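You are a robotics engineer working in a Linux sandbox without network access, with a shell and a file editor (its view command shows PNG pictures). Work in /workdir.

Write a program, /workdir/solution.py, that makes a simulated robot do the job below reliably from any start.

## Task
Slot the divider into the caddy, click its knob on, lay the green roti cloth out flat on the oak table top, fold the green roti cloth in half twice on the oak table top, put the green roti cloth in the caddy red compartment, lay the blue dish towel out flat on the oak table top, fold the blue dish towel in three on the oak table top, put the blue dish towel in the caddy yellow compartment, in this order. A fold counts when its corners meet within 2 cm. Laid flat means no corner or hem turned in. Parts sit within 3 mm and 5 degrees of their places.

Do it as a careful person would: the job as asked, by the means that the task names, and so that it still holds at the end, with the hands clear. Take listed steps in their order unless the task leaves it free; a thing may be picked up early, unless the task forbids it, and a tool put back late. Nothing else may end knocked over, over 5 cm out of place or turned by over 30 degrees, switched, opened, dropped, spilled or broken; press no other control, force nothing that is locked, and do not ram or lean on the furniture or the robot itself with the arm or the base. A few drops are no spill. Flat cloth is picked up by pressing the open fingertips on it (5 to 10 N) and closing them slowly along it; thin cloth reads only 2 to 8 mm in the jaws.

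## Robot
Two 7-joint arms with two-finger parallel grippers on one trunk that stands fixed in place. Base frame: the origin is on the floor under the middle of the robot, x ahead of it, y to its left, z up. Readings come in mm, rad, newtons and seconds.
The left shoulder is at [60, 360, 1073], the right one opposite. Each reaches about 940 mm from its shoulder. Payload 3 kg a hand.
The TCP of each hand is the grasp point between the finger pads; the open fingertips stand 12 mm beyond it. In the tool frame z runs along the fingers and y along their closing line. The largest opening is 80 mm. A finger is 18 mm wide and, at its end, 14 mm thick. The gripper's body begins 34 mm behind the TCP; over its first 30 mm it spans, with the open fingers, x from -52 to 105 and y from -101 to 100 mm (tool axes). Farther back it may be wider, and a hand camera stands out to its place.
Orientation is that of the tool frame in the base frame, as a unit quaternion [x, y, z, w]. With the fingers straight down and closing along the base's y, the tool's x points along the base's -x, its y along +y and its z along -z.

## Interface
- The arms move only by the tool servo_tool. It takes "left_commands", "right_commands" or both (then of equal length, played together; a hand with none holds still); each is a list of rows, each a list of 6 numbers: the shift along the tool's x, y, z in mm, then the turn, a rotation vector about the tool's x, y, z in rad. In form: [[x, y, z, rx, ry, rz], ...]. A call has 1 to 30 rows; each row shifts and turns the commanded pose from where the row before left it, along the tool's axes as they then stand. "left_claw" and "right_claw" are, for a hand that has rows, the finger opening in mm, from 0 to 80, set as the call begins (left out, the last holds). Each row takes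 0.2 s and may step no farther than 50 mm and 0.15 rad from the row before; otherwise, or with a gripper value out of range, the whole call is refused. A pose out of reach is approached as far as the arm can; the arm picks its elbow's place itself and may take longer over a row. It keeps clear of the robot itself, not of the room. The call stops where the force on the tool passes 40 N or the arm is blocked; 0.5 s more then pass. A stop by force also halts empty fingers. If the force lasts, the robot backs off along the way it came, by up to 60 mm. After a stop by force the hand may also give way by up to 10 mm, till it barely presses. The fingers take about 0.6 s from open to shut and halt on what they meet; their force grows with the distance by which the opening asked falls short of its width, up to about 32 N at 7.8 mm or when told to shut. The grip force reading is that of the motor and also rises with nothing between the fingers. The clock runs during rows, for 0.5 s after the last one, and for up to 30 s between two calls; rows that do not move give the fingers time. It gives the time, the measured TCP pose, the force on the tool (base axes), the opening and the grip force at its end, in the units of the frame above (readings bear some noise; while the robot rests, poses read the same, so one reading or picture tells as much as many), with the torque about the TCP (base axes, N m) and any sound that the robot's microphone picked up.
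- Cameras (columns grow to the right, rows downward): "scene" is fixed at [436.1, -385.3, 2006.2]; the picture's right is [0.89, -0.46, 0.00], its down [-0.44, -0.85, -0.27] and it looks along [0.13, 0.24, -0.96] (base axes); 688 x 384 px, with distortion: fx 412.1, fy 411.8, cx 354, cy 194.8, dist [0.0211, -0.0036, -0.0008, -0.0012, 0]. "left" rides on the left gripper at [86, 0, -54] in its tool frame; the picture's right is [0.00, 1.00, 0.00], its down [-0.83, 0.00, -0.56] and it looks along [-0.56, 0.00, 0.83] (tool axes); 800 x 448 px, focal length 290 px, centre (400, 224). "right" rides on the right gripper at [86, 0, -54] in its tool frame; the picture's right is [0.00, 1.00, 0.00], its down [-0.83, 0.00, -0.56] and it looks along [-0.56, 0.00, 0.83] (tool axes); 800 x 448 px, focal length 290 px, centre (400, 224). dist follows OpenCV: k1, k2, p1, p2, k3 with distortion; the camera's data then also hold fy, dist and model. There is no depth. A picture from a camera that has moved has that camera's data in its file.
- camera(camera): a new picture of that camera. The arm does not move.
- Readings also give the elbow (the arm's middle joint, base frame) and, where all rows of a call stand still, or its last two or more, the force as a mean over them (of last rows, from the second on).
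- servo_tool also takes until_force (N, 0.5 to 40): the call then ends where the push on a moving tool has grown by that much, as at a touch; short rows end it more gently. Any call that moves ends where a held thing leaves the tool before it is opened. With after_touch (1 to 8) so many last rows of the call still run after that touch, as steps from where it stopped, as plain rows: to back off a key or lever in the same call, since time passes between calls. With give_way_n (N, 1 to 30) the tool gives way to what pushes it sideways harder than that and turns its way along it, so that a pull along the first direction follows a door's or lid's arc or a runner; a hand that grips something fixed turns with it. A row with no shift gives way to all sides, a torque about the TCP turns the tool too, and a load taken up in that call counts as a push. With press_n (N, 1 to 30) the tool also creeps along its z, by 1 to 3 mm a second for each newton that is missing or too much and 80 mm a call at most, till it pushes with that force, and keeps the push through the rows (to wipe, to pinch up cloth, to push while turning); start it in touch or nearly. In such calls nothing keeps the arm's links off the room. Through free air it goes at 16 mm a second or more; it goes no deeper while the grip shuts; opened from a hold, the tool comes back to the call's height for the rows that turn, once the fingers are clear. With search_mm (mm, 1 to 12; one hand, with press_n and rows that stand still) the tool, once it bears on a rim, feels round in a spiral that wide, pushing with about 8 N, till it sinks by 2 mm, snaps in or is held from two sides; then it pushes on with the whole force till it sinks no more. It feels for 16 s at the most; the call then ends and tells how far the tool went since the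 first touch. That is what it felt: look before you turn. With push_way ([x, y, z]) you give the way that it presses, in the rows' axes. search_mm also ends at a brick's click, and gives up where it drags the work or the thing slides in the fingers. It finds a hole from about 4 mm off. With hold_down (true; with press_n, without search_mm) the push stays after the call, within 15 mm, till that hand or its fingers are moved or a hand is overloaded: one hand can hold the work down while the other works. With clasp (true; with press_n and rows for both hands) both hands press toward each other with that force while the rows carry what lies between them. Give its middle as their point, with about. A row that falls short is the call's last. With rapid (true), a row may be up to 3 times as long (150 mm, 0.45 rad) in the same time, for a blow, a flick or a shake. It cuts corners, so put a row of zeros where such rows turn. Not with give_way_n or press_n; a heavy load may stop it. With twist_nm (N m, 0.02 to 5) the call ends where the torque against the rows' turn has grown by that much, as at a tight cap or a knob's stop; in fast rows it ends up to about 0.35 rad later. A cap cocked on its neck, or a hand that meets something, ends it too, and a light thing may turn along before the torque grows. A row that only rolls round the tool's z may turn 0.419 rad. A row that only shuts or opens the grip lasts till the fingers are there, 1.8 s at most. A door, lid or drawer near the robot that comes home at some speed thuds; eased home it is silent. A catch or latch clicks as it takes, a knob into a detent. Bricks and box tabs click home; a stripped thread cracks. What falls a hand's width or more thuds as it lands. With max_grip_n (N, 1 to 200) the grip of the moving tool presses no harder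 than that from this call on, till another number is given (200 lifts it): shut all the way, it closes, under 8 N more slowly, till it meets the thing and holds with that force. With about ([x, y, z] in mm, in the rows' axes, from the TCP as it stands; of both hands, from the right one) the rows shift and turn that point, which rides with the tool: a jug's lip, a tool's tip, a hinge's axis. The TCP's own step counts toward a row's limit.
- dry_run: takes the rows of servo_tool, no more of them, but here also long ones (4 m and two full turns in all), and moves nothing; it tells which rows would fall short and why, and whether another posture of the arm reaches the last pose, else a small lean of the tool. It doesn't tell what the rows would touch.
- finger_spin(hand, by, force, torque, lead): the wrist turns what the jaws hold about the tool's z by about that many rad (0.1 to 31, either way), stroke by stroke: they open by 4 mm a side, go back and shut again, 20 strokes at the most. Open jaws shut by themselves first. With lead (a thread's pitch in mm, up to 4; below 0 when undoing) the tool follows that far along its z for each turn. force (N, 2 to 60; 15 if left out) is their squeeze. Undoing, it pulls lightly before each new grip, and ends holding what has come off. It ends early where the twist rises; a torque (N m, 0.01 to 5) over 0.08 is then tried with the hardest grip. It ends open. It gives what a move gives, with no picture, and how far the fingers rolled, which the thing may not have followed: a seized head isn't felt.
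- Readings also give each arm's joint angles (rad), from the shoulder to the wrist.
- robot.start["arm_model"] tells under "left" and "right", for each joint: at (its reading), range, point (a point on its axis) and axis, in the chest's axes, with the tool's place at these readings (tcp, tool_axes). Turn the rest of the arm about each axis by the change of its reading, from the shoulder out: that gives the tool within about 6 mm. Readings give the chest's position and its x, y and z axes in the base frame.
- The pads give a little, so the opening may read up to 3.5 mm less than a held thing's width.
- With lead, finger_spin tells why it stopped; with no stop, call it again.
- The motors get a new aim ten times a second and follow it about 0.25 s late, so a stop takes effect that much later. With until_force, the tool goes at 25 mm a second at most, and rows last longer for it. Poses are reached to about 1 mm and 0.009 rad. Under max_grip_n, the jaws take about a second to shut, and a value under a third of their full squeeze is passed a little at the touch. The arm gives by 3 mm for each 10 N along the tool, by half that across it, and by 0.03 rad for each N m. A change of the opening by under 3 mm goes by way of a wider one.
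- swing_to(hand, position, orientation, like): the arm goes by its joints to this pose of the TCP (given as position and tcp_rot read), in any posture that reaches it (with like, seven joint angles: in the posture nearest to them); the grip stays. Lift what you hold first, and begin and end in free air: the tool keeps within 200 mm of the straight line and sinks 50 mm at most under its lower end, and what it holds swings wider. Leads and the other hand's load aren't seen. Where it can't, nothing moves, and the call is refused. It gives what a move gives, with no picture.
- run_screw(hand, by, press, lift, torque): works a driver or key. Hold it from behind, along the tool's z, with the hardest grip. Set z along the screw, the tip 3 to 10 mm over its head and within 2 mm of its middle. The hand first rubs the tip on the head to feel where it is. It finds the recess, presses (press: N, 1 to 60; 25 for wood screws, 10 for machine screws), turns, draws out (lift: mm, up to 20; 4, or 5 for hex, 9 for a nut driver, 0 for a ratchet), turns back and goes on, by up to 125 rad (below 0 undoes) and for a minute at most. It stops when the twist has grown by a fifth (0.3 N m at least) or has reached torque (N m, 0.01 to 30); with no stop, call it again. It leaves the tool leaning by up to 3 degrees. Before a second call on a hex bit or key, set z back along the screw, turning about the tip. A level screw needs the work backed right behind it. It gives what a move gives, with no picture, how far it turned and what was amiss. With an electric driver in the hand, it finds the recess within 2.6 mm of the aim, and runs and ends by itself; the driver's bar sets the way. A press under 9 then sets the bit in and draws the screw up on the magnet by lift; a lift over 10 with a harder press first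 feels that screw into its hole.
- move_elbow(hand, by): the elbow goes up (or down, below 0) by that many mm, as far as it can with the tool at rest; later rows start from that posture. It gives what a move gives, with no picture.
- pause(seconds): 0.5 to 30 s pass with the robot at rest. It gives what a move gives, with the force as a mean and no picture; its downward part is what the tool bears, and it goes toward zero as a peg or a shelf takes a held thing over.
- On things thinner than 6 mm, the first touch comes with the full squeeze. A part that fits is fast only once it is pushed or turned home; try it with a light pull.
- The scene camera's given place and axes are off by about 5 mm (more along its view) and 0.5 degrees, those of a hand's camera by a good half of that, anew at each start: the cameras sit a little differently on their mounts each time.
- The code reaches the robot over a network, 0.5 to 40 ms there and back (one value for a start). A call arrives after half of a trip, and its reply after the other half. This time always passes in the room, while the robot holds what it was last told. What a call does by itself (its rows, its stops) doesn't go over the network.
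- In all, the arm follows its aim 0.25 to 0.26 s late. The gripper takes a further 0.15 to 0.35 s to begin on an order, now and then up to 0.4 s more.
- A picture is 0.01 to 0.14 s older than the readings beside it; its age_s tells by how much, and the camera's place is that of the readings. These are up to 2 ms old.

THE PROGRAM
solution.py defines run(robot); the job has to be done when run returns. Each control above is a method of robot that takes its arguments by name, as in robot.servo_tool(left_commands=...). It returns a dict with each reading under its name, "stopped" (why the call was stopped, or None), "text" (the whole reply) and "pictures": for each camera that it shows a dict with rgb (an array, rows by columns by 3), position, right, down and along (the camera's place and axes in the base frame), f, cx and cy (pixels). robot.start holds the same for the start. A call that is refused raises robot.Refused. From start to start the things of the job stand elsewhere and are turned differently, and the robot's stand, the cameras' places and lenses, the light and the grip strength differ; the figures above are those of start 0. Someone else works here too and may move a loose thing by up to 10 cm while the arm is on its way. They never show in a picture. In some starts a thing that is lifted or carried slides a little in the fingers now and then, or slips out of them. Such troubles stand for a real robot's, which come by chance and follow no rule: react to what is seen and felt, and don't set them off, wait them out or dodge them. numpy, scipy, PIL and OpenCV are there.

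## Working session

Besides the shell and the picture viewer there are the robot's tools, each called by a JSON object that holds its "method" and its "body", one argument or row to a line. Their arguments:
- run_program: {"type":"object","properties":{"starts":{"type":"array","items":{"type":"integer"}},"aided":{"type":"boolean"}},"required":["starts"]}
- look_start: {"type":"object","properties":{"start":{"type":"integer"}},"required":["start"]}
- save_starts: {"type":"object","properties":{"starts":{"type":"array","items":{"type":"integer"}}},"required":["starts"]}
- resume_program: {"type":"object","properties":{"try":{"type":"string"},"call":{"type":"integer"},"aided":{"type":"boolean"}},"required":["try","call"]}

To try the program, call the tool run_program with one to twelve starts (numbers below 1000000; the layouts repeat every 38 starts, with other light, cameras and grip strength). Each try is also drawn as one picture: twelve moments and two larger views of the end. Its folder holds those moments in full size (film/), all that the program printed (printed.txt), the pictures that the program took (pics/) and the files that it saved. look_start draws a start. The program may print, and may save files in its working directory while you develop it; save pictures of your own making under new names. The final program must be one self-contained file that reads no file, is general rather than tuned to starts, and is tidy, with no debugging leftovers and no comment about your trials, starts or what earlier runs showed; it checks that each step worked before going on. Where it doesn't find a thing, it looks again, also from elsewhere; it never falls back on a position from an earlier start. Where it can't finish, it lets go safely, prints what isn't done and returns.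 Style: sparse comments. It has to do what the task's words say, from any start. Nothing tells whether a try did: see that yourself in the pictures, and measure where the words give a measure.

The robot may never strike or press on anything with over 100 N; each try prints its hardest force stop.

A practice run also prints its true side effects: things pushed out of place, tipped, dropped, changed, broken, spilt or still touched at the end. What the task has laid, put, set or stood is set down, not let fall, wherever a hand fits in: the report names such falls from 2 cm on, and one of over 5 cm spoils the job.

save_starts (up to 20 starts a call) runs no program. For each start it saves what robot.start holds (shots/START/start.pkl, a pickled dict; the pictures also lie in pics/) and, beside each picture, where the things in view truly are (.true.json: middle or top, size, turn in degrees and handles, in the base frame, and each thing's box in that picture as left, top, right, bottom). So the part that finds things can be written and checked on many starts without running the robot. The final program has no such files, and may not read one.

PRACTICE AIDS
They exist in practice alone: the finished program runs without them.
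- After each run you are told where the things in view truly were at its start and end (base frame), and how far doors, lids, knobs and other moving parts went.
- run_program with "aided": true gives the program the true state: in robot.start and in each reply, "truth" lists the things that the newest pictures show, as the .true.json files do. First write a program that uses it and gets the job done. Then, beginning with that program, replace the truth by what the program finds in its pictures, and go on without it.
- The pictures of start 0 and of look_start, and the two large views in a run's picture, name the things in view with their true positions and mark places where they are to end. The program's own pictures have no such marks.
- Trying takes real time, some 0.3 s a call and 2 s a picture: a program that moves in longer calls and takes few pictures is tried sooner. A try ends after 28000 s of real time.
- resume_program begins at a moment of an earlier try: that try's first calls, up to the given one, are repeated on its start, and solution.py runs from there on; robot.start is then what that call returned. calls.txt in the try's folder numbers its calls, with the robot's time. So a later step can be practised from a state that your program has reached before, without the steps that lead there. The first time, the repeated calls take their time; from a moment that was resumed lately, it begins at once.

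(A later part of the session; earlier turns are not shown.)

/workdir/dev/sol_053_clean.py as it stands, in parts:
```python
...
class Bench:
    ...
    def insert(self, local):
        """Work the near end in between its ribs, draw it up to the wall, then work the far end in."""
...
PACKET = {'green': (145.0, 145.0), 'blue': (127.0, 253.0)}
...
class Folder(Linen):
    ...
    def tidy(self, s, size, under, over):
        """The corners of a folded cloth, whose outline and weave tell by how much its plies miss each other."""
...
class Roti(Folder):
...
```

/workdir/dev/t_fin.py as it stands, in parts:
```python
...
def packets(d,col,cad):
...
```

```bash
cd /workdir && grep -n "free_end" solution.py; sed -n 1478,1489p solution.py; cat > dev/t_last.py <<'E'
import sys,glob,numpy as np
sys.path.insert(0,'/workdir'); sys.path.insert(0,'/workdir/dev')
import solution as m, t_fin as F
for d in sorted(glob.glob('/workdir/runs/053_*')):
    for n,v,s,z in F.packets(d,'green',np.array(F.CAD[int(d[-3:])])):
        out=[]
        for fe in ((1,0),(-1,0)):
            r=m.Roti.__new__(m.Roti); need=None; r.free_end=np.array(fe,float)
            for k in np.arange(0,30,0.5):
                r.slack=k
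                try:
                    r.tidy(s,m.PACKET['green'],*((20,r.spill) if z>735 else (12,14))); need=float(k); break
                except m.Trouble: pass
            out.append(need)
        print(d[-3:],n,'bay' if z>735 else 'table','passes from slack',out)
E
timeout 90 python dev/t_last.py; cmp solution.py dev/sol_053_clean.py && echo clean; grep -n "truth\|open(\|imwrite\|imread\|pickle" solution.py; python -m py_compile solution.py && echo compiles
```

```text
1309:    free_end = None
1346:            faults += [s.stagger(p) / 2 - 11 for p in q if (p - q.mean(0)) @ self.free_end > 0]
1486:        self.last, self.free_end = end + (82, 0), vec(1, 0)
1510:                self.free_end = -sense * self.bench.caddy[1][:2, 0]
            lag = lambda p, R: (p + surplus * (vec(1, 0, 0) if flat else unit(R[:, 2] * (1, 0, 1))), R)
            return [{**both, 'right': lag(*both['right'])} for both in sweep(stops)]
        tries = (52, 9), (50, 10), (46, 9), (54, 11)
        stops, sweep = self.lift(q, plans, tries, 0.17, steps=SLOWLY[:6], thickest=6.5, approach=self.raise_ridge)
        a.move(*lagging(stops[:3]), step=26)
        a.hold(HANDS, 3)
        a.move(*lagging(stops[2:5]), *lagging(stops[4:], flat=True), step=26)
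        a.hold(HANDS, 3, claw=80)
        self.last, self.free_end = end + (82, 0), vec(1, 0)
        s = self.survey(280)
        return self.tidy(s, PACKET[self.colour], 12, 14)

352 250 table passes from slack [14.0, 13.0]
352 279 bay passes from slack [13.5, 13.5]
354 248 table passes from slack [1.5, 5.0]
354 277 bay passes from slack [0.0, 0.0]
355 198 table passes from slack [0.0, 0.0]
355 228 bay passes from slack [16.0, 16.0]
356 249 table passes from slack [22.5, 10.5]
clean
compiles
```

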